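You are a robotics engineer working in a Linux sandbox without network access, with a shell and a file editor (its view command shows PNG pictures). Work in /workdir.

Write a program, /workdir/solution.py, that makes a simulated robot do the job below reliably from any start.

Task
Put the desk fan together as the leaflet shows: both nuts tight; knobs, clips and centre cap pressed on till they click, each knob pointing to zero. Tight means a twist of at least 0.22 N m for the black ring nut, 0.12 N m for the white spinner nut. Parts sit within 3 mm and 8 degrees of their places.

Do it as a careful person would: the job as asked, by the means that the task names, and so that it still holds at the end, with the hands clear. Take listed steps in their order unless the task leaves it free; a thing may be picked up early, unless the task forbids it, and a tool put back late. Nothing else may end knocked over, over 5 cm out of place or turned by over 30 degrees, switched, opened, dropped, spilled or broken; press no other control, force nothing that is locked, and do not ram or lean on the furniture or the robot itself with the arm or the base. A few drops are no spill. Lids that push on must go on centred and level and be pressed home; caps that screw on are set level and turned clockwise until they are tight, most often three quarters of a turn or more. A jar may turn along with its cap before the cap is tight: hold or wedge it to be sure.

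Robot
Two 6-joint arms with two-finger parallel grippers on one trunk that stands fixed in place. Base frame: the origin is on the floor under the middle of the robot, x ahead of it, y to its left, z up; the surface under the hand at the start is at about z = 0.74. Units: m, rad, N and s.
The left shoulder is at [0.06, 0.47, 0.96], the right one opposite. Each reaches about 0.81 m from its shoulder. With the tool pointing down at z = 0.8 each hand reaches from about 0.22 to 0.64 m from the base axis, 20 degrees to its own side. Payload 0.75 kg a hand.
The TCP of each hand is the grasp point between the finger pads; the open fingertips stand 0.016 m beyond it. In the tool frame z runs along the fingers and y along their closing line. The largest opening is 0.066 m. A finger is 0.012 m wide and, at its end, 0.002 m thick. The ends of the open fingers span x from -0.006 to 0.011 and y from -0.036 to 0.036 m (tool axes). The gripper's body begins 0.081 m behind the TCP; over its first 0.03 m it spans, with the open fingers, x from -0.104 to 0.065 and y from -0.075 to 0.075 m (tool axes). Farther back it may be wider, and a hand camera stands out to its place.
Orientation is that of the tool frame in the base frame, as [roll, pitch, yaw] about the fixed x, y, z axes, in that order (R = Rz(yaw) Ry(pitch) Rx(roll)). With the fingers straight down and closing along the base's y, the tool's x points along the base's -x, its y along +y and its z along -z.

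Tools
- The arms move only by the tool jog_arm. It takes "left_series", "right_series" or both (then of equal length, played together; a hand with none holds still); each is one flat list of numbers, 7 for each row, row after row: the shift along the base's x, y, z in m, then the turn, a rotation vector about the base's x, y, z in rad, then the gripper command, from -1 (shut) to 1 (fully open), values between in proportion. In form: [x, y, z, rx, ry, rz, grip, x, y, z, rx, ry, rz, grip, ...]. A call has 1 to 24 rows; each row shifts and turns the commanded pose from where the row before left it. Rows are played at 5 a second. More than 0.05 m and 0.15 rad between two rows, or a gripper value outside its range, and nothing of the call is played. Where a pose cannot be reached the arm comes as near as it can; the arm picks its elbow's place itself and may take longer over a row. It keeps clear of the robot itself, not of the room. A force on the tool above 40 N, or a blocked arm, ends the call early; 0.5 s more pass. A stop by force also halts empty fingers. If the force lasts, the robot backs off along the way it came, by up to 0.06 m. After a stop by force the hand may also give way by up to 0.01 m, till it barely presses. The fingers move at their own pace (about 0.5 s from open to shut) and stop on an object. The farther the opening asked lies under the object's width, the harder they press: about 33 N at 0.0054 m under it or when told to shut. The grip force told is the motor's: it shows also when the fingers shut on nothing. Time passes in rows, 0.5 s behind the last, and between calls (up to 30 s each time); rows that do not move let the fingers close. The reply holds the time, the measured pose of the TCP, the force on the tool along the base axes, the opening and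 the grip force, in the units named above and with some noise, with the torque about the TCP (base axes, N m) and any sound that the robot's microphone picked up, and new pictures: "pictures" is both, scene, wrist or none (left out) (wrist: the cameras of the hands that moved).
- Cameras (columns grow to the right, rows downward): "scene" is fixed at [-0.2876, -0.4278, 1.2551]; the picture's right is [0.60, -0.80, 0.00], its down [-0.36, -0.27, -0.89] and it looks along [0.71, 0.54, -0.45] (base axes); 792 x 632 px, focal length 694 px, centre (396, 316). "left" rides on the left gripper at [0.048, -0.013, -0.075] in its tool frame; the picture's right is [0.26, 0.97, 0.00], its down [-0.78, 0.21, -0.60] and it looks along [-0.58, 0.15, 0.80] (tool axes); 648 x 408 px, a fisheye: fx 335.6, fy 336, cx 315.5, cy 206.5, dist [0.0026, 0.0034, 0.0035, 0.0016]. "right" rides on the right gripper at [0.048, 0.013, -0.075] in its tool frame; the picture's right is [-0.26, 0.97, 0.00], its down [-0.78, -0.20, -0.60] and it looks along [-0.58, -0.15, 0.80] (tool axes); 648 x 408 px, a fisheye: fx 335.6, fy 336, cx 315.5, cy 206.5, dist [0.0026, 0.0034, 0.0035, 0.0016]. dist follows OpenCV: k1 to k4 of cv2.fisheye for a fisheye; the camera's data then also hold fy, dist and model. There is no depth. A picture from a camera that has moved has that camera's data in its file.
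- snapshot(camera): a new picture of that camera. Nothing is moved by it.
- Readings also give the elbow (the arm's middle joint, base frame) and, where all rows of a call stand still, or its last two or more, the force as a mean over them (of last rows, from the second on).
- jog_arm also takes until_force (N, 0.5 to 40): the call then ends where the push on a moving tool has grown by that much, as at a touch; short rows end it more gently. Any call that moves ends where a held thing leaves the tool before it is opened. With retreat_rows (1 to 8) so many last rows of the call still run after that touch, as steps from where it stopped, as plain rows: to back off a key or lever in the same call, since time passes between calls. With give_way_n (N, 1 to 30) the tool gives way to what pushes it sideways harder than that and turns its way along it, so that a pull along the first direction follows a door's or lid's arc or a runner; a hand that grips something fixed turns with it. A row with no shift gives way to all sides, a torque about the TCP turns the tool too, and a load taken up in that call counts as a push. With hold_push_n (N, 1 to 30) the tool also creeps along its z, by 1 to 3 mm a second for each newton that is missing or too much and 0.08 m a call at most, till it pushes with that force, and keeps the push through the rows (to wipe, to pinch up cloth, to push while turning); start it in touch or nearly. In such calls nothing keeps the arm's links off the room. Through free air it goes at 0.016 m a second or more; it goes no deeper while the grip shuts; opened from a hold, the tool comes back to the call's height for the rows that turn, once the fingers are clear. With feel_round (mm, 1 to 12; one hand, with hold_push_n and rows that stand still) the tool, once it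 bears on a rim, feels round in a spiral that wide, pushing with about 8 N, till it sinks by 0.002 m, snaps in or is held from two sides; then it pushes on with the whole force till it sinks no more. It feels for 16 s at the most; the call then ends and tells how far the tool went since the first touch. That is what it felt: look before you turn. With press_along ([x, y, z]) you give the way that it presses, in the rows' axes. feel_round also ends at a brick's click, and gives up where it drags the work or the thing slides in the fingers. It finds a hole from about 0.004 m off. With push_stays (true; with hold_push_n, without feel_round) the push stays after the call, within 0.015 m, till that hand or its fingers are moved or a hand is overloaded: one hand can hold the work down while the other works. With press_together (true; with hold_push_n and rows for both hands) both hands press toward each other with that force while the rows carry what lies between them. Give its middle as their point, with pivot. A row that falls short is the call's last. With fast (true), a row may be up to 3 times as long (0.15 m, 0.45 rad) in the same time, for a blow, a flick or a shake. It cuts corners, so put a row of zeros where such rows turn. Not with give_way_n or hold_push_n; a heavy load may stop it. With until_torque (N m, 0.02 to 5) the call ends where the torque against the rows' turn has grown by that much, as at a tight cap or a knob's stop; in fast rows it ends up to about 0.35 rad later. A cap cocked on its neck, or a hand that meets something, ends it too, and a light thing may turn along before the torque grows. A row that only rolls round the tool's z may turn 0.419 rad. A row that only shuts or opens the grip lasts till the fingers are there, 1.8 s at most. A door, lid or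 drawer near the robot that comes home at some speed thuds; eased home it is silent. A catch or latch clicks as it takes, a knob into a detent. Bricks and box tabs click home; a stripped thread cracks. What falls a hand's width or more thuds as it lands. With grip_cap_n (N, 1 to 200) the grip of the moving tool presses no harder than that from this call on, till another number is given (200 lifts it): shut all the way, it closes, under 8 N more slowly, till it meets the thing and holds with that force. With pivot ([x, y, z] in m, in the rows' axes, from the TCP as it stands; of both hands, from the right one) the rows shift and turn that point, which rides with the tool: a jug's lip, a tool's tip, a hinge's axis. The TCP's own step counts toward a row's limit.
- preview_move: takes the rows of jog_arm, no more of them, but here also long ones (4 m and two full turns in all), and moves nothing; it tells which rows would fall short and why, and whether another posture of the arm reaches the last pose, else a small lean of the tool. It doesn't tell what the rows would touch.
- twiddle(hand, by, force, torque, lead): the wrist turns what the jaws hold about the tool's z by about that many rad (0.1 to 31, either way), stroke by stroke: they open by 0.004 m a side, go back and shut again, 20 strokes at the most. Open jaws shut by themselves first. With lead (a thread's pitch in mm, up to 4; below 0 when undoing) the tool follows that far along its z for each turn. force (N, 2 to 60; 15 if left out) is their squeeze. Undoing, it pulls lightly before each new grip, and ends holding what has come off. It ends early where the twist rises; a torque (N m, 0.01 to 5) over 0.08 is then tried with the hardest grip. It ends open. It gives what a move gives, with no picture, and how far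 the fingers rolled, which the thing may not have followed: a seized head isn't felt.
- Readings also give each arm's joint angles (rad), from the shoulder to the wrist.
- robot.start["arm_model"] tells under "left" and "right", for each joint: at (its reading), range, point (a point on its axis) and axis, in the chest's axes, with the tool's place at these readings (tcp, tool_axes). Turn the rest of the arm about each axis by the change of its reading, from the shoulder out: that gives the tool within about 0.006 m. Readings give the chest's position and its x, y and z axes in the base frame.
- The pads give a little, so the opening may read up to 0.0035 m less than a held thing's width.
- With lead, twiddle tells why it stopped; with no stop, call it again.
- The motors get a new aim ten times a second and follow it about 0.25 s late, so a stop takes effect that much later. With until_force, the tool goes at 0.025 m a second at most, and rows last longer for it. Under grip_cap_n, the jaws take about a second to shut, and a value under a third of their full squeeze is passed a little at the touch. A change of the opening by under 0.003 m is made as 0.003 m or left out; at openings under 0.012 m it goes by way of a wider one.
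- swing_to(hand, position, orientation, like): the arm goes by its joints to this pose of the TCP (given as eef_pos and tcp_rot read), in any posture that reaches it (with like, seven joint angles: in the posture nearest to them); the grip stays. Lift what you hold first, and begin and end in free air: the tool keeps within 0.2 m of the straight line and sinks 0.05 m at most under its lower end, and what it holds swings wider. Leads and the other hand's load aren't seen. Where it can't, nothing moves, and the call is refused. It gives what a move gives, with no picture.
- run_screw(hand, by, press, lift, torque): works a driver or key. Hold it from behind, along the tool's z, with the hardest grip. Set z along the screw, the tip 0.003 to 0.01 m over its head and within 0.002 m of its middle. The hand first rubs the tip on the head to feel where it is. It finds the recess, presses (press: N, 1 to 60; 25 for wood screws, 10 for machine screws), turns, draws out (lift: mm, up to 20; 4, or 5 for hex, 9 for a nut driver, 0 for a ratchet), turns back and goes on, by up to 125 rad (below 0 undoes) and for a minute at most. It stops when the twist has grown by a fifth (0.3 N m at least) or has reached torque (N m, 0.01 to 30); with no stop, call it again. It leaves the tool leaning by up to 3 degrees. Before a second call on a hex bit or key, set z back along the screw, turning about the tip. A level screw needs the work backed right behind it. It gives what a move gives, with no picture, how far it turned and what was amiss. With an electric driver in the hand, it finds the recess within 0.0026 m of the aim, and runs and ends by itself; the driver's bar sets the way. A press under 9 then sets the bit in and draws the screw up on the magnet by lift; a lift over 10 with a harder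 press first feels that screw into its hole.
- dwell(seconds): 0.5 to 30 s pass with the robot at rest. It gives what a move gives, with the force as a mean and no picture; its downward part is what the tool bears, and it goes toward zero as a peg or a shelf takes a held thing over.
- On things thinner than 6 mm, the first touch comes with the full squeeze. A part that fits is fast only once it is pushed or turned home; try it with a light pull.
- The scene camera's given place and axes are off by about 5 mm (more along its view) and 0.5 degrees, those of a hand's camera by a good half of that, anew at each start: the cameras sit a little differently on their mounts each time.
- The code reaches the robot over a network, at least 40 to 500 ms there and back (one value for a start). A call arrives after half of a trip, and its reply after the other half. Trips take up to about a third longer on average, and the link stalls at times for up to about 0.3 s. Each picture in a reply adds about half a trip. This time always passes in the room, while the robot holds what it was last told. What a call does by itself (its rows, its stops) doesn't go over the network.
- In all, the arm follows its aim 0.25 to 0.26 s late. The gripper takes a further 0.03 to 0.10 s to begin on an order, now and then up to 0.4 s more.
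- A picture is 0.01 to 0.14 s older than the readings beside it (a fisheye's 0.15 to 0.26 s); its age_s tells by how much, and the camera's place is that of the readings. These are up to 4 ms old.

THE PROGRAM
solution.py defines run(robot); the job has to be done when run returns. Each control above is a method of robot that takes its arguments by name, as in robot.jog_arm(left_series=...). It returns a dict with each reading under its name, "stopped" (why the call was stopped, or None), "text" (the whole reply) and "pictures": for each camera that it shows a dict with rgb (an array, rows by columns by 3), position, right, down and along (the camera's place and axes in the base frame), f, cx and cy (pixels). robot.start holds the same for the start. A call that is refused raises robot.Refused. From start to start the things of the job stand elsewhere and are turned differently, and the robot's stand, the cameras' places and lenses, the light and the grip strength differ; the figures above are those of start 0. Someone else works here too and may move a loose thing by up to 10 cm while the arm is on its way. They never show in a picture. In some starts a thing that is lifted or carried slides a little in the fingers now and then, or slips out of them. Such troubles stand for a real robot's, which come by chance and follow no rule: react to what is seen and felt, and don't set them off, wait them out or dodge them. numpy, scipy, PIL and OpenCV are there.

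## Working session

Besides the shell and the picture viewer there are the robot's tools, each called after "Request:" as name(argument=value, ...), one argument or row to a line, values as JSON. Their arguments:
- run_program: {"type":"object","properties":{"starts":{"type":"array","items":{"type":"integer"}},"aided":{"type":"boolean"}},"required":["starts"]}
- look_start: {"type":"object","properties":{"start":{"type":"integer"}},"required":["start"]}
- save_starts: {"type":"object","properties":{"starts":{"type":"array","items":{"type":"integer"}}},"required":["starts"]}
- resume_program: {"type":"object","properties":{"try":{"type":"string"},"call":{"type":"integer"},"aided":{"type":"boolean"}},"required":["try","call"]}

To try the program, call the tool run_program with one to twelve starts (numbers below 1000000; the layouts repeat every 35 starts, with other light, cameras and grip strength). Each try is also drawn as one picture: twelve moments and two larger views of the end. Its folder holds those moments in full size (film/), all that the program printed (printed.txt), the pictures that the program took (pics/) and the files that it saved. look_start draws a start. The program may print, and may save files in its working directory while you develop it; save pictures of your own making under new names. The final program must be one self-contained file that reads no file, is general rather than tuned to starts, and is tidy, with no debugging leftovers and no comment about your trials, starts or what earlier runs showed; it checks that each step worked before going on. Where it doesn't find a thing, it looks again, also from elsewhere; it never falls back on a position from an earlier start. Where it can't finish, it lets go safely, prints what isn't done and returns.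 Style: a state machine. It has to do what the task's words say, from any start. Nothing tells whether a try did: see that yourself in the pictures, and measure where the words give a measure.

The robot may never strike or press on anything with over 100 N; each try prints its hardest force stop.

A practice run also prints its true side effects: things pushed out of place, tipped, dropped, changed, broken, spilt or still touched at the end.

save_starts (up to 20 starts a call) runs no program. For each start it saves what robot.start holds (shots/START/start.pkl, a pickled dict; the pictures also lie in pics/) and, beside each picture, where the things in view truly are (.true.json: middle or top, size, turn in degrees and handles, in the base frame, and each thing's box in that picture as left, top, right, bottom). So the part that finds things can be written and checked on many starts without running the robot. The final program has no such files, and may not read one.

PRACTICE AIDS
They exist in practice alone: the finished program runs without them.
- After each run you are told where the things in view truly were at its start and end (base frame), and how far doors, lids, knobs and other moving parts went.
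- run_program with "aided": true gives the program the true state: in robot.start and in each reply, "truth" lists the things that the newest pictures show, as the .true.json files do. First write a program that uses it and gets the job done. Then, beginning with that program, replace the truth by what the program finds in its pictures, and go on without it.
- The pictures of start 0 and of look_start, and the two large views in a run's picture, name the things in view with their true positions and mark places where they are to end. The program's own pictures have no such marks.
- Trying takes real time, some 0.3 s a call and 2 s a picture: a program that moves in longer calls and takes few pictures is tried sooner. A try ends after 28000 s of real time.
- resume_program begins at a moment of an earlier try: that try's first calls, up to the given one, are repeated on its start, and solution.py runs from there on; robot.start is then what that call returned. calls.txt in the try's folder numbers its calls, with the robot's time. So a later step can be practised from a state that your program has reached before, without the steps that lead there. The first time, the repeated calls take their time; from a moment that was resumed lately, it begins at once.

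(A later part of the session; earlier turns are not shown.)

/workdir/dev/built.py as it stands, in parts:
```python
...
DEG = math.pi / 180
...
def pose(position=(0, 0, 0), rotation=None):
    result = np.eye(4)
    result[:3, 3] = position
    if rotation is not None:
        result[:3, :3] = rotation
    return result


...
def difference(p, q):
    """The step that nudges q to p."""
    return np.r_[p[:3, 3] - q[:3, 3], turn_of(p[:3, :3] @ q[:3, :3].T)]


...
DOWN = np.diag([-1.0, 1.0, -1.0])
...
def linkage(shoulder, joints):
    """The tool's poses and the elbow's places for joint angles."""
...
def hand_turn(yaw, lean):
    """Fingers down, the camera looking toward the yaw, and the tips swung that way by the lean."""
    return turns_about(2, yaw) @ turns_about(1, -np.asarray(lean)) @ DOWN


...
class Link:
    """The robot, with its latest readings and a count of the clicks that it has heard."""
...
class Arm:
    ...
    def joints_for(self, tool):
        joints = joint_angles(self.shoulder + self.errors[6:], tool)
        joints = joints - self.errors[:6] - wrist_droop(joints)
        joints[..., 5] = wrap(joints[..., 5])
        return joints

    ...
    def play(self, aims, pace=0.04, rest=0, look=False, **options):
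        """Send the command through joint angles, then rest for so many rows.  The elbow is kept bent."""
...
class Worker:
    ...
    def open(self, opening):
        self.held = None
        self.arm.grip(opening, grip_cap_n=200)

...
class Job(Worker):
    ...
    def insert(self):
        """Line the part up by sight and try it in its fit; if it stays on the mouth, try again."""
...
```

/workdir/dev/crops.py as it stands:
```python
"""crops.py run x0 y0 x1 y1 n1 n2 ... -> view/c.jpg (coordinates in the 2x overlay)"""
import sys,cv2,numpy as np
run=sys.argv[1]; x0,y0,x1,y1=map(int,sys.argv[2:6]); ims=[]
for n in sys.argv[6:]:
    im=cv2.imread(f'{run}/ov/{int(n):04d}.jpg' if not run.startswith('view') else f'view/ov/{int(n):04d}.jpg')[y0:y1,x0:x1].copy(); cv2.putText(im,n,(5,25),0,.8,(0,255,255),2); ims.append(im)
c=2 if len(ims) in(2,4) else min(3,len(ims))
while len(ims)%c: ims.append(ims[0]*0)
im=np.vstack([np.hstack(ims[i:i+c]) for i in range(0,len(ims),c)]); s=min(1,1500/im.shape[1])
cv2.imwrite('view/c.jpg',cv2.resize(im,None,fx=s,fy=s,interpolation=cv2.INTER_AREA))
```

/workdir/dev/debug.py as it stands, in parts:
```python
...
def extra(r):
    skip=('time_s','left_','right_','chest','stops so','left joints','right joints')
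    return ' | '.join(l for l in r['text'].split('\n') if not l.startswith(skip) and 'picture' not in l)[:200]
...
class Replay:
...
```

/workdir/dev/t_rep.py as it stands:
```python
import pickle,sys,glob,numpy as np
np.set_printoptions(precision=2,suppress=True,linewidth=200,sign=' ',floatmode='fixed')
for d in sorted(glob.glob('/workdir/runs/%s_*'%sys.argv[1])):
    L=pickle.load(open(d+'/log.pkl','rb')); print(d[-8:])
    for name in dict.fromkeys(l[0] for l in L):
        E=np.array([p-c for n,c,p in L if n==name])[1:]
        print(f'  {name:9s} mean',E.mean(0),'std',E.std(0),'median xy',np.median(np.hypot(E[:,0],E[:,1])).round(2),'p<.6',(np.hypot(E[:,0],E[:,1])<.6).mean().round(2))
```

Request:
run_program(
  starts=[101,104],
)

```text
start 101: the program ran to its end; ended at 264 s after 188 calls; force stops 0; side effects: none; picture: runs/042_start101/film.png
truly, at the start (base frame, m): desk fan stand middle [0.535, -0.01, 0.82], turned -7.0 degrees; small white guard middle [0.52, 0.162, 0.772], turned -90.0 degrees; hub spacer middle [0.329, 0.297, 0.752], turned -20.0 degrees; small orange propeller middle [0.348, 0.171, 0.758], turned -90.0 degrees; small teal guard middle [0.558, -0.203, 0.77], turned 84.0 degrees; black speed knob middle [0.433, -0.064, 0.756], turned 176.0 degrees; red timer knob middle [0.296, -0.021, 0.756], turned -173.0 degrees; black ring nut middle [0.561, 0.343, 0.753], turned 128.0 degrees; white spinner nut middle [0.273, 0.075, 0.755], turned 7.0 degrees; rim clip middle [0.37, -0.181, 0.754], turned -27.0 degrees; rim clip middle [0.412, -0.27, 0.754], turned 164.0 degrees; rim clip middle [0.427, -0.423, 0.754], turned -15.0 degrees; rim clip middle [0.418, -0.134, 0.754], turned -10.0 degrees; centre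 cap middle [0.484, -0.331, 0.755], turned -179.0 degrees; grey work board middle [0.44, -0.043, 0.744], turned -90.0 degrees
truly, at the end (base frame, m): desk fan stand middle [0.535, -0.01, 0.82], turned -7.0 degrees; small white guard middle [0.52, 0.162, 0.772], turned -90.0 degrees; hub spacer middle [0.329, 0.297, 0.752], turned -20.0 degrees; small orange propeller middle [0.348, 0.171, 0.758], turned -90.0 degrees; small teal guard middle [0.558, -0.203, 0.77], turned 84.0 degrees; black speed knob middle [0.433, -0.064, 0.756], turned 176.0 degrees; red timer knob middle [0.296, -0.021, 0.756], turned -173.0 degrees; black ring nut middle [0.561, 0.343, 0.753], turned 128.0 degrees; white spinner nut middle [0.273, 0.075, 0.755], turned 7.0 degrees; rim clip middle [0.37, -0.181, 0.754], turned -27.0 degrees; rim clip middle [0.412, -0.27, 0.754], turned 164.0 degrees; rim clip middle [0.427, -0.423, 0.754], turned -15.0 degrees; rim clip middle [0.418, -0.134, 0.754], turned -10.0 degrees; centre cap middle [0.484, -0.331, 0.755], turned -179.0 degrees; grey work board middle [0.44, -0.043, 0.744], turned -90.0 degrees; leaflet middle [0.776, -0.034, 0.873], turned -92.0 degrees

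start 104: the program ran to its end; ended at 269 s after 186 calls; force stops 0; side effects: none; picture: runs/042_start104/film.png
truly, at the start (base frame, m): desk fan stand middle [0.469, 0.156, 0.82], turned -80.0 degrees; small white guard middle [0.544, 0.324, 0.772], turned -90.0 degrees; hub spacer middle [0.602, 0.175, 0.752], turned 151.0 degrees; small orange propeller middle [0.424, 0.5, 0.758], turned 12.0 degrees; small teal guard middle [0.545, -0.086, 0.77], turned -90.0 degrees; black speed knob middle [0.307, 0.139, 0.756], turned 9.0 degrees; red timer knob middle [0.506, -0.194, 0.756], turned -88.0 degrees; black ring nut middle [0.594, 0.452, 0.753], turned -86.0 degrees; white spinner nut middle [0.339, 0.468, 0.755], turned 62.0 degrees; rim clip middle [0.471, 0.019, 0.754], turned -102.0 degrees; rim clip middle [0.341, 0.183, 0.754], turned -99.0 degrees; rim clip middle [0.308, -0.112, 0.754], turned 141.0 degrees; rim clip middle [0.35, -0.114, 0.754], turned -162.0 degrees; centre cap middle [0.368, -0.052, 0.755], turned 43.0 degrees; grey work board middle [0.465, 0.119, 0.744], turned -90.0 degrees
truly, at the end (base frame, m): desk fan stand middle [0.469, 0.156, 0.82], turned -80.0 degrees; small white guard middle [0.544, 0.324, 0.772], turned -90.0 degrees; hub spacer middle [0.602, 0.175, 0.752], turned 151.0 degrees; small orange propeller middle [0.424, 0.5, 0.758], turned 12.0 degrees; small teal guard middle [0.545, -0.086, 0.77], turned -90.0 degrees; black speed knob middle [0.307, 0.139, 0.756], turned 9.0 degrees; red timer knob middle [0.506, -0.194, 0.756], turned -88.0 degrees; black ring nut middle [0.594, 0.452, 0.753], turned -86.0 degrees; white spinner nut middle [0.339, 0.468, 0.755], turned 62.0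 degrees; rim clip middle [0.471, 0.019, 0.754], turned -102.0 degrees; rim clip middle [0.341, 0.183, 0.754], turned -99.0 degrees; rim clip middle [0.308, -0.112, 0.754], turned 141.0 degrees; rim clip middle [0.35, -0.114, 0.754], turned -162.0 degrees; centre cap middle [0.368, -0.052, 0.755], turned 43.0 degrees; grey work board middle [0.465, 0.119, 0.744], turned -90.0 degrees
```

```bash
cd /workdir; sed -i "s/,'step',np.diff(E,axis=0).std(0))/,'median xy',np.median(np.hypot(E[:,0],E[:,1])).round(2),'p<.6',(np.hypot(E[:,0],E[:,1])<.6).mean().round(2))/" dev/t_rep.py; python dev/t_rep.py 042
```

```text
start101
  direct    mean [-0.53  0.29 -1.45] std [ 0.65  0.74  1.66] median xy 0.71 p<.6 0.38
  runup     mean [-0.38  0.11 -0.39] std [ 0.85  0.58  1.30] median xy 0.99 p<.6 0.05
  runup1    mean [-0.26 -0.12 -0.09] std [ 1.04  0.67  0.94] median xy 0.91 p<.6 0.19
  shake     mean [ 0.15  0.11 -0.51] std [ 0.64  0.42  1.06] median xy 0.61 p<.6 0.48
  pulse     mean [-0.08  0.21  0.10] std [ 1.15  0.43  0.99] median xy 0.78 p<.6 0.43
  lower     mean [ 0.04 -0.02 -0.99] std [ 0.78  0.42  1.12] median xy 0.62 p<.6 0.5
  dip       mean [ 0.46  0.15 -0.80] std [ 0.92  0.31  1.74] median xy 1.12 p<.6 0.1
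start104
  direct    mean [-0.55 -0.16 -1.21] std [ 0.95  0.55  1.32] median xy 0.94 p<.6 0.24
  runup     mean [-0.13  0.15 -0.20] std [ 0.79  0.46  1.26] median xy 0.81 p<.6 0.29
  runup1    mean [ 0.20  0.07 -0.27] std [ 0.92  0.74  0.88] median xy 0.93 p<.6 0.14
  shake     mean [ 0.18 -0.06  0.43] std [ 0.73  0.49  0.90] median xy 0.75 p<.6 0.29
  pulse     mean [-0.37 -0.10 -0.01] std [ 0.97  0.49  0.86] median xy 0.59 p<.6 0.52
  lower     mean [ 0.01  0.05 -0.42] std [ 1.06  0.50  1.05] median xy 1.04 p<.6 0.3
  dip       mean [-0.25  0.45 -1.21] std [ 0.70  0.22  2.60] median xy 0.79 p<.6 0.4
```

```bash
cd /workdir; for f in runs/039_*/log.txt runs/037_*/log.txt; do awk '/PLAN/{k=substr($2,1,3)} / seated /{printf "%s:%s ", k, $3} /heard: snap/{printf "(snap) "} /== tap/{printf "TAP "}' $f; echo; done; grep -n "PLAN spinner" -A12 runs/039_start101/log.txt | sed -n 1,16p | cut -c1-200; python - <<'E'
import sys; sys.path.insert(0,'dev')
from debug import *
r=Replay('runs/039_start101',0,10**9)
for n in (474,475,476,480,486,436): print(n,r.R[n][3]['text'][:700].replace('\n',' | '),'\n')
E
```

```text
spe:0.9 TAP (snap) tim:-0.3 (snap) whi:-0.0 rin:-0.2 spa:0.1 pro:-1.0 spi:0.3 tea:-0.5 cli:-0.5 (snap) cli:2.6 cli:-0.9 (snap) 
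spe:0.4 (snap) tim:0.2 (snap) whi:-0.6 rin:-0.6 spa:0.3 pro:-0.4 
spe:1.6 (snap) tim:-0.2 (snap) whi:0.9 rin:0.3 spa:0.0 pro:-0.8 spi:0.4 
spe:0.3 TAP (snap) tim:0.6 (snap) whi:0.5 rin:0.0 spa:-0.3 pro:0.5 spi:0.6 
spe:1.2 (snap) tim:0.9 (snap) whi:1.0 rin:-0.1 spa:0.8 pro:0.6 
spe:0.7 (snap) tim:1.1 TAP (snap) whi:0.3 rin:0.9 spa:-0.5 
spe:0.6 TAP (snap) tim:0.8 (snap) whi:0.9 rin:0.1 spa:-0.1 pro:0.6 
spe:1.7 TAP (snap) tim:0.6 (snap) whi:-0.2 rin:-1.0 spa:0.6 pro:1.6 pro:6.0 
whi:-0.2 rin:-0.8 spa:-0.1 pro:-0.2 spi:0.5 tea:-0.7 cli:-2.0 (snap) cli:-1.1 (snap) cli:-1.8 (snap) cli:10.5 TAP (snap) cen:0.9 (snap) 
290:   PLAN spinner nut right at [270.7  71.2] lean 48 cost 1.9 FERRY [ 304. -176.]
291-[469] == approach t=973 cpu=126
292-[471]   loose sup 0.81/68 d [-1.   0.3  1.1  0.   0.  -0. ] at [269.7  71.5 749.1] yaw 0 tilt 0 TRUE [273.  75. 755.] yaw 7.0 tilt 0
293-[472]   loose sup 0.79/68 d [ 0.4  0.9  0.1 -0.1 -0.4 -0. ] at [270.1  72.4 749.2] yaw -0 tilt 0 TRUE [273.  75. 755.] yaw 7.0 tilt 0
294-[472] == take t=983 cpu=127
295-[488]   shut [12.1 -2.2 66.4] F=[ -1.1 -12.    7. ] gap=0.0 
296-Setback in step 'take': the fingers have missed the spinner nut
297-[488] == recover t=1010 cpu=127
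298-[491] == choose t=1015 cpu=127
299:   PLAN spinner nut right at [270.   72.4] lean 48 cost 1.7 FERRY [ 304. -176.]
300-[491] == approach t=1015 cpu=140
301-[492]   loose sup 0.78/68 d [-0.8 -0.6  0.9  0.2  0.5  0. ] at [269.3  71.9 750.1] yaw 0 tilt 0 TRUE [273.  75. 755.] yaw 7.0 tilt 0
302-[493]   loose sup 0.79/68 d [ 0.2  1.1 -0.3  0.  -0.6  0. ] at [269.5  73.  749.8] yaw 0 tilt 1 TRUE [273.  75. 755.] yaw 7.0 tilt 0
303-[493] == take t=1033 cpu=141
304-[509]   shut [16.2 21.5 80.1] F=[ -0.8 -10.3   6.3] gap=0.0 
305-Setback in step 'take': the fingers have missed the spinner nut
474 time_s: 986.0 | left_eef_pos: [0.2817, 0.4317, 1.0193] | left_tcp_rot: [3.051, 0.019, 3.055] | left_contact_force: [3.5, 0.0, 0.7] | left_torque: [-0.03, 0.01, -0.03] | left_finger_gap: 0.0406 | left_gripper_force: 0.0 | left_joint angles: [0.253, -0.44, 0.0, 2.14, -0.093, 1.44, 0.178] | left_elbow: [-0.0109, 0.4881, 1.2571] | right_eef_pos: [0.2587, 0.0729, 0.8055] | right_tcp_rot: [-3.082, 0.59, -3.083] | right_contact_force: [0.7, 7.5, 8.2] | right_torque: [0.02, 0.93, 0.22] | right_finger_gap: 0.0386 | right_gripper_force: 0.0 | right_joint angles: [1.412, 0.946, 0.0, 1.019, -0.641, 1.185, 1.623] | right_elbow: [0.104, -0.1951, 1.087] | right hand out of reach, approached as far as the arm can: row 5 (row 5: the arm woul 

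475 time_s: 987.4 | left_eef_pos: [0.2816, 0.4318, 1.0193] | left_tcp_rot: [3.051, 0.019, 3.055] | left_contact_force: [3.1, -0.5, 0.4] | left_torque: [-0.08, -0.01, -0.01] | left_finger_gap: 0.0406 | left_gripper_force: 0.1 | left_joint angles: [0.253, -0.44, 0.0, 2.14, -0.094, 1.44, 0.178] | left_elbow: [-0.0118, 0.4881, 1.2569] | right_eef_pos: [0.2552, 0.0776, 0.8074] | right_tcp_rot: [-3.107, 0.594, -3.098] | right_contact_force: [0.4, 6.2, 6.2] | right_torque: [-0.04, 0.64, 0.07] | right_finger_gap: 0.0386 | right_gripper_force: 0.0 | right_joint angles: [1.419, 0.948, 0.0, 1.012, -0.642, 1.18, 1.639] | right_elbow: [0.1021, -0.1952, 1.0869] | right hand out of reach, approached as far as the arm can: row 4 (row 4: the arm 

476 time_s: 988.8 | left_eef_pos: [0.2816, 0.4318, 1.0193] | left_tcp_rot: [3.051, 0.019, 3.055] | left_contact_force: [2.9, -1.5, 0.8] | left_torque: [-0.04, -0.06, -0.01] | left_finger_gap: 0.0406 | left_gripper_force: 0.0 | left_joint angles: [0.253, -0.44, 0.0, 2.14, -0.094, 1.44, 0.178] | left_elbow: [-0.0121, 0.4891, 1.2571] | right_eef_pos: [0.2554, 0.0783, 0.8071] | right_tcp_rot: [-3.115, 0.593, -3.073] | right_contact_force: [1.0, 6.1, 8.4] | right_torque: [0.02, 0.88, 0.23] | right_finger_gap: 0.0386 | right_gripper_force: 0.0 | right_joint angles: [1.419, 0.934, 0.0, 1.04, -0.649, 1.145, 1.627] | right_elbow: [0.1021, -0.1967, 1.0899] | right hand out of reach, approached as far as the arm can: row 4 (row 4: the arm  

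480 time_s: 994.9 | left_eef_pos: [0.2816, 0.4319, 1.0194] | left_tcp_rot: [3.051, 0.019, 3.055] | left_contact_force: [2.6, -1.4, 0.1] | left_torque: [-0.01, 0.02, 0.01] | left_finger_gap: 0.0406 | left_gripper_force: 0.1 | left_joint angles: [0.253, -0.442, 0.0, 2.14, -0.094, 1.44, 0.178] | left_elbow: [-0.0121, 0.4891, 1.2571] | right_eef_pos: [0.2466, 0.0771, 0.8056] | right_tcp_rot: [3.126, 0.569, -3.056] | right_contact_force: [-1.1, -3.7, 4.9] | right_torque: [0.13, 0.38, 0.2] | right_finger_gap: 0.0386 | right_gripper_force: 0.1 | right_joint angles: [1.422, 0.887, 0.0, 1.129, -0.637, 1.059, 1.634] | right_elbow: [0.1, -0.2028, 1.1029] | right hand out of reach, approached as far as the arm can: row 6 (row 6: the arm wou 

486 time_s: 1006.7 | left_eef_pos: [0.2814, 0.4321, 1.0196] | left_tcp_rot: [3.051, 0.019, 3.055] | left_contact_force: [2.1, -0.8, 0.2] | left_torque: [-0.01, -0.01, 0.01] | left_finger_gap: 0.0406 | left_gripper_force: 0.1 | left_joint angles: [0.253, -0.443, 0.0, 2.142, -0.094, 1.44, 0.178] | left_elbow: [-0.0121, 0.4891, 1.2571] | right_eef_pos: [0.2402, 0.0782, 0.8096] | right_tcp_rot: [3.061, 0.619, -3.058] | right_contact_force: [-1.1, -12.9, 9.2] | right_torque: [0.17, 0.64, 0.41] | right_finger_gap: 0.0386 | right_gripper_force: 0.1 | right_joint angles: [1.445, 0.843, 0.0, 1.227, -0.728, 0.974, 1.728] | right_elbow: [0.0931, -0.2089, 1.115] | right hand out of reach, approached as far as the arm can: row 7 (row 7: the  

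436 time_s: 904.8 | left_eef_pos: [0.3494, 0.1697, 0.7788] | left_tcp_rot: [3.11, 0.23, -3.114] | left_contact_force: [0.4, 0.6, -1.1] | left_mean force: [0.34, -1.01, 7.38] | left_torque: [-0.05, 0.04, 0.05] | left_finger_gap: 0.0389 | left_gripper_force: 1.2 | left_joint angles: [0.901, 0.489, 0.0, 1.925, -0.34, 0.644, 1.194] | left_elbow: [0.1802, 0.319, 1.197] | right_eef_pos: [0.2813, -0.4158, 1.0186] | right_tcp_rot: [3.129, 0.028, 3.101] | right_contact_force: [0.3, 0.2, 0.8] | right_mean force: [-0.31, -0.13, -0.19] | right_torque: [0.01, 0.02, -0.02] | right_finger_gap: 0.0358 | right_gripper_force: 0.0 | right_joint angles: [0.237, -0.445, 0.0, 2.143, 0.005, 1.414, 0.276] | right_elbow: [-0.014, -0.488, 1.2561] | left join 
```

```bash
cd /workdir; python - <<'E'
import sys; sys.path.insert(0,'dev')
from debug import *
r=Replay('runs/039_start101',0,10**9)
for n in (473,474,486,436): print(n,r.R[n][3]['text'][620:].replace('\n',' | '),'\n')
import collections
C=collections.Counter()
for d in sorted(glob.glob('runs/039_*')):
    r=Replay(d,0,10**9)
    for n in r.R:
        for l in r.R[n][3]['text'].split('\n'):
            if not l.startswith(('time_s','left_','right_','chest','left joints','right joints','heard','stops so')) and 'picture' not in l:
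                import re; C[(d[-3:],re.sub(r'[-\d.]+','#',l)[:150])]+=1
for k,v in C.items(): print(v,k)
E
sed -n 255,275p runs/039_start101/log.txt | cut -c1-200
```

```text
473 ] | right hand out of reach, approached as far as the arm can: row 3 (row 3: the arm would meet the robot's body; short by 0.008 m and 0.052 rad) | right joints allow a turn about the tool's z of: [0.873, -0.698] | chest position: [-0.0001, 0.0, 0.96] | chest axes: [[1.0, 0.0, 0.0], [0.0, 1.0, 0.0], [0.0, 0.0, 1.0]] | stops so far: 1, the hardest at 40 N 

474  hand out of reach, approached as far as the arm can: row 5 (row 5: the arm would meet the robot's body; short by 0.01 m and 0.087 rad) | right joints allow a turn about the tool's z of: [0.698, -0.698] | chest position: [-0.0001, 0.0, 0.96] | chest axes: [[1.0, 0.0, 0.0], [0.0, 1.0, 0.0], [0.0, 0.0, 1.0]] | stops so far: 1, the hardest at 40 N 

486 5] | right hand out of reach, approached as far as the arm can: row 7 (row 7: the arm would meet the robot's body; short by 0.007 m and 0.035 rad) | right joints allow a turn about the tool's z of: [0.349, 0.0] | chest position: [-0.0001, 0.0, 0.96] | chest axes: [[1.0, 0.0, 0.0], [0.0, 1.0, 0.0], [0.0, 0.0, 1.0]] | stops so far: 1, the hardest at 40 N 

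436 0.0, 2.143, 0.005, 1.414, 0.276] | right_elbow: [-0.014, -0.488, 1.2561] | left joints allow a turn about the tool's z of: [4.189, -1.745] | chest position: [-0.0001, 0.0, 0.96] | chest axes: [[1.0, 0.0, 0.0], [0.0, 1.0, 0.0], [0.0, 0.0, 1.0]] | stops so far: 1, the hardest at 40 N | stopped in row 1 (left hand): the force on the tool passed its limit at 40 N (the readings are from after the stop); the commanded pose is now the measured one 

30 ('100', 'taken')
2 ('100', 'stopped in row # (left hand): the torque grew by the amount asked; the commanded pose is now the measured one')
24 ('101', 'taken')
1 ('101', 'stopped in row # (left hand): the torque grew by the amount asked; the commanded pose is now the measured one')
1 ('101', 'stopped in row # (left hand): the force on the tool passed its limit at # N (the readings are from after the stop); the commanded pose is now the meas')
145 ('101', "right hand out of reach, approached as far as the arm can: row # (row #: the arm would meet the robot's body; short by # m and # rad)")
2 ('101', "left hand out of reach, approached as far as the arm can: row # (row #: the arm would meet the robot's body; short by # m and # rad)")
1 ('101', 'stopped in row # (right hand): the force on the tool passed its limit at # N (the readings are from after the stop); the commanded pose is now the mea')
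24 ('102', 'taken')
1 ('102', 'the right tool went since the first touch: [#, #, #]')
1 ('102', 'stopped in row # (right hand): it sank and bears again, or is held from two sides; the commanded pose is now the measured one')
1 ('102', 'stopped in row # (left hand): the torque grew by the amount asked; the commanded pose is now the measured one')
1 ('102', 'stopped in row # (left hand): the held thing left the tool; the commanded pose is now the measured one')
14 ('103', 'taken')
2 ('103', 'stopped in row # (left hand): the torque grew by the amount asked; the commanded pose is now the measured one')
22 ('104', 'taken')
1 ('104', 'stopped in row # (left hand): the torque grew by the amount asked; the commanded pose is now the measured one')
16 ('105', 'taken')
3 ('105', 'stopped in row # (left hand): the torque grew by the amount asked; the commanded pose is now the measured one')
1 ('105', 'stopped in row # (left hand): the force on the tool passed its limit at # N (the readings are from after the stop); the commanded pose is now the meas')
12 ('106', 'taken')
2 ('106', 'stopped in row # (left hand): the torque grew by the amount asked; the commanded pose is now the measured one')
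1 ('106', "left hand out of reach, approached as far as the arm can: row # (row #: the arm would meet the robot's body; short by # m and # rad)")
1 ('106', "right hand out of reach, approached as far as the arm can: row # (row #: the arm would meet the robot's body; short by # m and # rad)")
18 ('107', 'taken')
1 ('107', 'stopped in row # (left hand): the torque grew by the amount asked; the commanded pose is now the measured one')
2 ('107', "left hand out of reach, approached as far as the arm can: row # (row #: the arm would meet the robot's body; short by # m and # rad)")
[430] == inspect t=892 cpu=110
[431]   fan sup 0.67/379 d [ 0.2  0.2 -0.   0.1  0.   0.1]  
[431]   on fan sup 0.85/57 d [-0.5  0.2  0.7 -1.4 -0.7 -0. ]  TRUE-seat [-0.6 -0.2 -0.7] yaw 0 tilt 0
[431] == choose t=893 cpu=110
   PLAN propeller left at [346.1 174.2] lean 10 cost 0.2 MOUNT [0. 0.]
[431] == approach t=893 cpu=110
[432]   loose sup 0.90/245 d [ 1.3 -0.9  1.  -0.3 -0.2 -0.1] at [347.4 173.2 747.4] yaw 31 tilt 0 TRUE [348. 171. 758.] yaw -90.0 tilt 0
[433]   loose sup 0.82/209 d [ -0.1   0.    0.3   0.2   0.  120. ] at [347.3 173.3 747.7] yaw 151 tilt 0 TRUE [348. 171. 758.] yaw -90.0 tilt 0
[433] == take t=900 cpu=110
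[436] !! stopped in row 1 (left hand): the force on the tool passed its limit at 40 N (the readings are from after the stop); the commanded
Setback in step 'take': stopped in row 1 (left hand): the force on the tool passed its limit at 40 N (the readings are from after the stop); the commanded pose is now the measured one
[436] == recover t=905 cpu=110
[439] == choose t=909 cpu=110
   PLAN propeller left at [347.3 173.3] lean 10 cost 0.2 MOUNT [0. 0.]
[439] == approach t=909 cpu=111
[440]   loose sup 0.90/241 d [ 0.9 -0.1 -0.8 -0.2 -0.1  3.2] at [348.1 173.2 746.8] yaw 34 tilt 0 TRUE [349. 171. 758.] yaw -87.0 tilt 0
[441]   loose sup 0.84/210 d [-0.7  0.2  0.9  0.2  0.  -0. ] at [347.4 173.4 747.7] yaw 34 tilt 0 TRUE [349. 171. 758.] yaw -87.0 tilt 0
[441] == take t=914 cpu=111
[450]   shut [ 5.   0.8 29.4] F=[ 0.7 -0.1  9.7] gap=28.8 
[451]   held sup 0.78/183 d [ 1.2  2.1  0.2  5.1  1.9 -1.1]  
[451] == offer t=928 cpu=111
```

```bash
cd /workdir; python - <<'E'
import sys; sys.path.insert(0,'dev')
from debug import *
np.set_printoptions(precision=1,suppress=True,linewidth=250)
r=Replay('runs/039_start101',0,10**9)
for n in range(433,451):
    _,c,kw,d=r.R[n]
    rows=np.array(kw['left_series']).reshape(-1,7)
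    t=[t for t in d['truth'] if 'prop' in t['name']]
    print(n,len(rows),(rows[:,:3]*1e3).round(1).tolist()[:4],np.array(d['left_eef_pos'])*1e3,d['left_tcp_rot'],d['left_contact_force'],d['left_finger_gap'],t and (t[0]['centre'],t[0]['yaw'],t[0]['tilt']))
E
python dev/crops.py runs/039_start101 300 100 1000 700 433 451
cat > dev/x_body.py <<'E'
import sys; sys.path.insert(0,'/workdir/dev')
from debug import *
def run(robot):
    link=Link(robot); arm=Arm(link,'right'); other=Arm(link,'left'); log=[]
    other.play([other.joints_for(pose((0.28,0.42,1.02),DOWN))])
    here=linkage(arm.shoulder,arm.aim)[0]
    for y in (-.35,-.2,-.1,0,.07):
      for z in (.77,.92):
        for yaw,lean in ((0,0),(0,30),(0,48),(60,0),(60,40),(120,0),(180,0),(180,-30),(-60,0),(-60,30)):
            path=[pose((x,y,z),hand_turn(yaw*DEG,lean*DEG)) for x in np.arange(.40,.115,-.0125)]
            rows=[[*difference(b,a),1] for a,b in zip([here]+path,path)]
            try: t=robot.preview_move(right_series=np.ravel(rows).tolist())['text']
            except robot.Refused as e: t=str(e)
            log.append((path,t))
    pickle.dump(log,open('log.pkl','wb')); print(log[80][1][:1500])
E
cat > solution.py <<'E'
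import sys; sys.path.insert(0,'/workdir/dev')
from x_body import run
E
```

```text
433 9 [[0.0, 0.0, 0.0], [0.0, 0.0, 0.0], [0.0, 0.0, 0.0], [17.0, 6.4, -26.7]] [352.  168.5 813.4] [3.094, 0.225, -3.119] [0.5, -1.2, 2.5] 0.0437 ([0.348, 0.171, 0.758], -90.0, 0)
434 5 [[0.7, -1.0, 0.5], [-0.6, 0.5, -8.0], [-0.8, 0.5, -8.0], [-0.9, 0.6, -7.9]] [349.9 170.4 789.9] [3.098, 0.227, -3.116] [0.9, -1.2, 3.0] 0.0437 ([0.348, 0.171, 0.758], -90.0, 0)
435 4 [[-0.0, 0.1, 0.1], [-0.1, -0.2, -6.1], [-0.2, -0.1, -6.1], [0.0, 0.0, 0.0]] [349.1 170.  778.1] [3.108, 0.227, -3.117] [1.6, -1.9, 3.6] 0.0439 ([0.348, 0.17, 0.758], -90.0, 3)
436 4 [[0.0, 0.0, 0.0], [0.0, 0.0, 0.0], [0.0, 0.0, 0.0], [0.0, 0.0, 0.0]] [349.4 169.7 778.8] [3.11, 0.23, -3.114] [0.4, 0.6, -1.1] 0.0389 ([0.349, 0.173, 0.758], -88.0, 1)
437 1 [[0.0, 0.0, 0.0]] [349.  169.5 778.7] [3.11, 0.227, -3.119] [-0.9, 1.3, 0.0] 0.0286 ([0.349, 0.171, 0.758], -87.0, 1)
438 3 [[0.0, 0.0, 0.0], [0.0, 0.0, 0.0], [0.0, 0.0, 0.0]] [348.9 169.5 778.7] [3.11, 0.227, -3.117] [-0.7, 1.2, 0.0] 0.0386 ([0.349, 0.171, 0.758], -87.0, 0)
439 5 [[1.9, -3.5, 6.2], [0.2, 0.6, 15.2], [0.2, 0.6, 15.2], [0.0, 0.0, 0.0]] [349.1 170.3 806.1] [3.102, 0.227, -3.121] [-0.3, -0.9, -5.4] 0.0386 ([0.349, 0.171, 0.758], -87.0, 0)
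440 9 [[0.0, 0.0, 0.0], [0.0, 0.0, 0.0], [0.0, 0.0, 0.0], [-14.4, -7.6, 29.5]] [318.6 151.7 869.3] [3.098, 0.161, 3.103] [0.2, 0.4, -4.9] 0.0446 ([0.349, 0.171, 0.758], -87.0, 0)
441 10 [[0.0, 0.0, 0.0], [0.0, 0.0, 0.0], [0.0, 0.0, 0.0], [12.1, 6.9, -23.1]] [349.9 169.7 812.2] [3.098, 0.227, -3.062] [0.4, -0.1, 2.6] 0.0446 ([0.349, 0.171, 0.758], -87.0, 0)
442 4 [[-0.9, -0.6, 0.1], [0.4, 0.3, -11.3], [0.0, 0.5, -11.2], [0.0, 0.0, 0.0]] [349.7 170.3 788.2] [3.101, 0.227, -3.06] [0.9, -1.9, 3.5] 0.0446 ([0.349, 0.171, 0.758], -87.0, 0)
443 3 [[0.2, 0.1, 0.0], [0.6, 0.3, 0.2], [0.0, 0.0, 0.0]] [352.4 173.5 787.5] [3.098, 0.232, -3.054] [1.2, -0.3, 3.4] 0.0446 ([0.349, 0.171, 0.758], -87.0, 0)
444 4 [[2.2, -2.7, 5.3], [2.2, -2.7, 5.4], [-2.1, -3.0, 2.4], [0.0, 0.0, 0.0]] [348.7 172.5 789. ] [3.096, 0.223, -3.059] [1.2, -0.3, -5.7] 0.0446 ([0.349, 0.171, 0.758], -87.0, 0)
445 3 [[1.1, -0.6, 0.3], [1.6, -2.1, 0.4], [0.0, 0.0, 0.0]] [351.2 169.  791.2] [3.112, 0.232, -3.06] [-0.8, 0.4, -2.7] 0.0446 ([0.349, 0.171, 0.758], -87.0, 0)
446 3 [[-0.5, 1.2, -0.1], [-0.7, 1.5, -0.1], [0.0, 0.0, 0.0]] [351.3 169.5 791.6] [3.106, 0.232, -3.068] [0.1, -1.0, -4.9] 0.0446 ([0.349, 0.171, 0.758], -87.0, 0)
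447 3 [[-0.5, -0.5, -0.1], [-0.9, 1.0, -0.2], [0.0, 0.0, 0.0]] [350.5 170.5 791.7] [3.103, 0.229, -3.058] [-0.3, 0.1, -4.4] 0.0446 ([0.349, 0.171, 0.758], -87.0, 0)
448 5 [[-1.8, 2.6, -5.2], [-1.8, 2.7, -5.1], [-0.3, -0.3, -7.0], [-0.4, -0.2, -7.0]] [350.7 171.5 778.8] [3.103, 0.225, -3.059] [-1.2, 1.5, 3.9] 0.0446 ([0.349, 0.171, 0.758], -87.0, 1)
449 3 [[-0.7, -0.2, -0.2], [-0.7, -1.2, -0.2], [0.0, 0.0, 0.0]] [349.8 169.7 777.5] [3.108, 0.22, -3.065] [-0.8, 1.5, 5.3] 0.0446 ([0.35, 0.17, 0.759], -87.0, 7)
450 4 [[0.0, 0.0, 0.0], [0.0, 0.0, 0.0], [0.0, 0.0, 0.0], [0.0, 0.0, 0.0]] [350.4 169.1 778.6] [3.114, 0.224, -3.065] [0.7, -0.1, 9.7] 0.0288 ([0.351, 0.171, 0.759], -88.0, 5)
```

Request:
run_program(
  starts=[101],
)

```text
start 101: the program ran to its end; ended at 12 s after 101 calls; force stops 0; side effects: none; picture: runs/043_start101/film.png
truly, at the start (base frame, m): desk fan stand middle [0.535, -0.01, 0.82], turned -7.0 degrees; small white guard middle [0.52, 0.162, 0.772], turned -90.0 degrees; hub spacer middle [0.329, 0.297, 0.752], turned -20.0 degrees; small orange propeller middle [0.348, 0.171, 0.758], turned -90.0 degrees; small teal guard middle [0.558, -0.203, 0.77], turned 84.0 degrees; black speed knob middle [0.433, -0.064, 0.756], turned 176.0 degrees; red timer knob middle [0.296, -0.021, 0.756], turned -173.0 degrees; black ring nut middle [0.561, 0.343, 0.753], turned 128.0 degrees; white spinner nut middle [0.273, 0.075, 0.755], turned 7.0 degrees; rim clip middle [0.37, -0.181, 0.754], turned -27.0 degrees; rim clip middle [0.412, -0.27, 0.754], turned 164.0 degrees; rim clip middle [0.427, -0.423, 0.754], turned -15.0 degrees; rim clip middle [0.418, -0.134, 0.754], turned -10.0 degrees; centre cap middle [0.484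, -0.331, 0.755], turned -179.0 degrees; grey work board middle [0.44, -0.043, 0.744], turned -90.0 degrees
truly, at the end (base frame, m): desk fan stand middle [0.535, -0.01, 0.82], turned -7.0 degrees; small white guard middle [0.52, 0.162, 0.772], turned -90.0 degrees; hub spacer middle [0.329, 0.297, 0.752], turned -20.0 degrees; small orange propeller middle [0.348, 0.171, 0.758], turned -90.0 degrees; small teal guard middle [0.558, -0.203, 0.77], turned 84.0 degrees; black speed knob middle [0.433, -0.064, 0.756], turned 176.0 degrees; red timer knob middle [0.296, -0.021, 0.756], turned -173.0 degrees; black ring nut middle [0.561, 0.343, 0.753], turned 128.0 degrees; white spinner nut middle [0.273, 0.075, 0.755], turned 7.0 degrees; rim clip middle [0.37, -0.181, 0.754], turned -27.0 degrees; rim clip middle [0.412, -0.27, 0.754], turned 164.0 degrees; rim clip middle [0.427, -0.423, 0.754], turned -15.0 degrees; rim clip middle [0.418, -0.134, 0.754], turned -10.0 degrees; centre cap middle [0.484, -0.331, 0.755], turned -179.0 degrees; grey work board middle [0.44, -0.043, 0.744], turned -90.0 degrees; purple plug middle [0.543, 0.441, 0.746], turned 90.0 degrees
right hand would fall short: row 1, 2, 3, 4, 5, 6, 17, 18, 19, 20, 21, 22, 23 (row 1: joint 2 at its end (1 is at the shoulder); short by 0.055 m and 0.0 rad; no clear posture reaches the last pose from here)
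```

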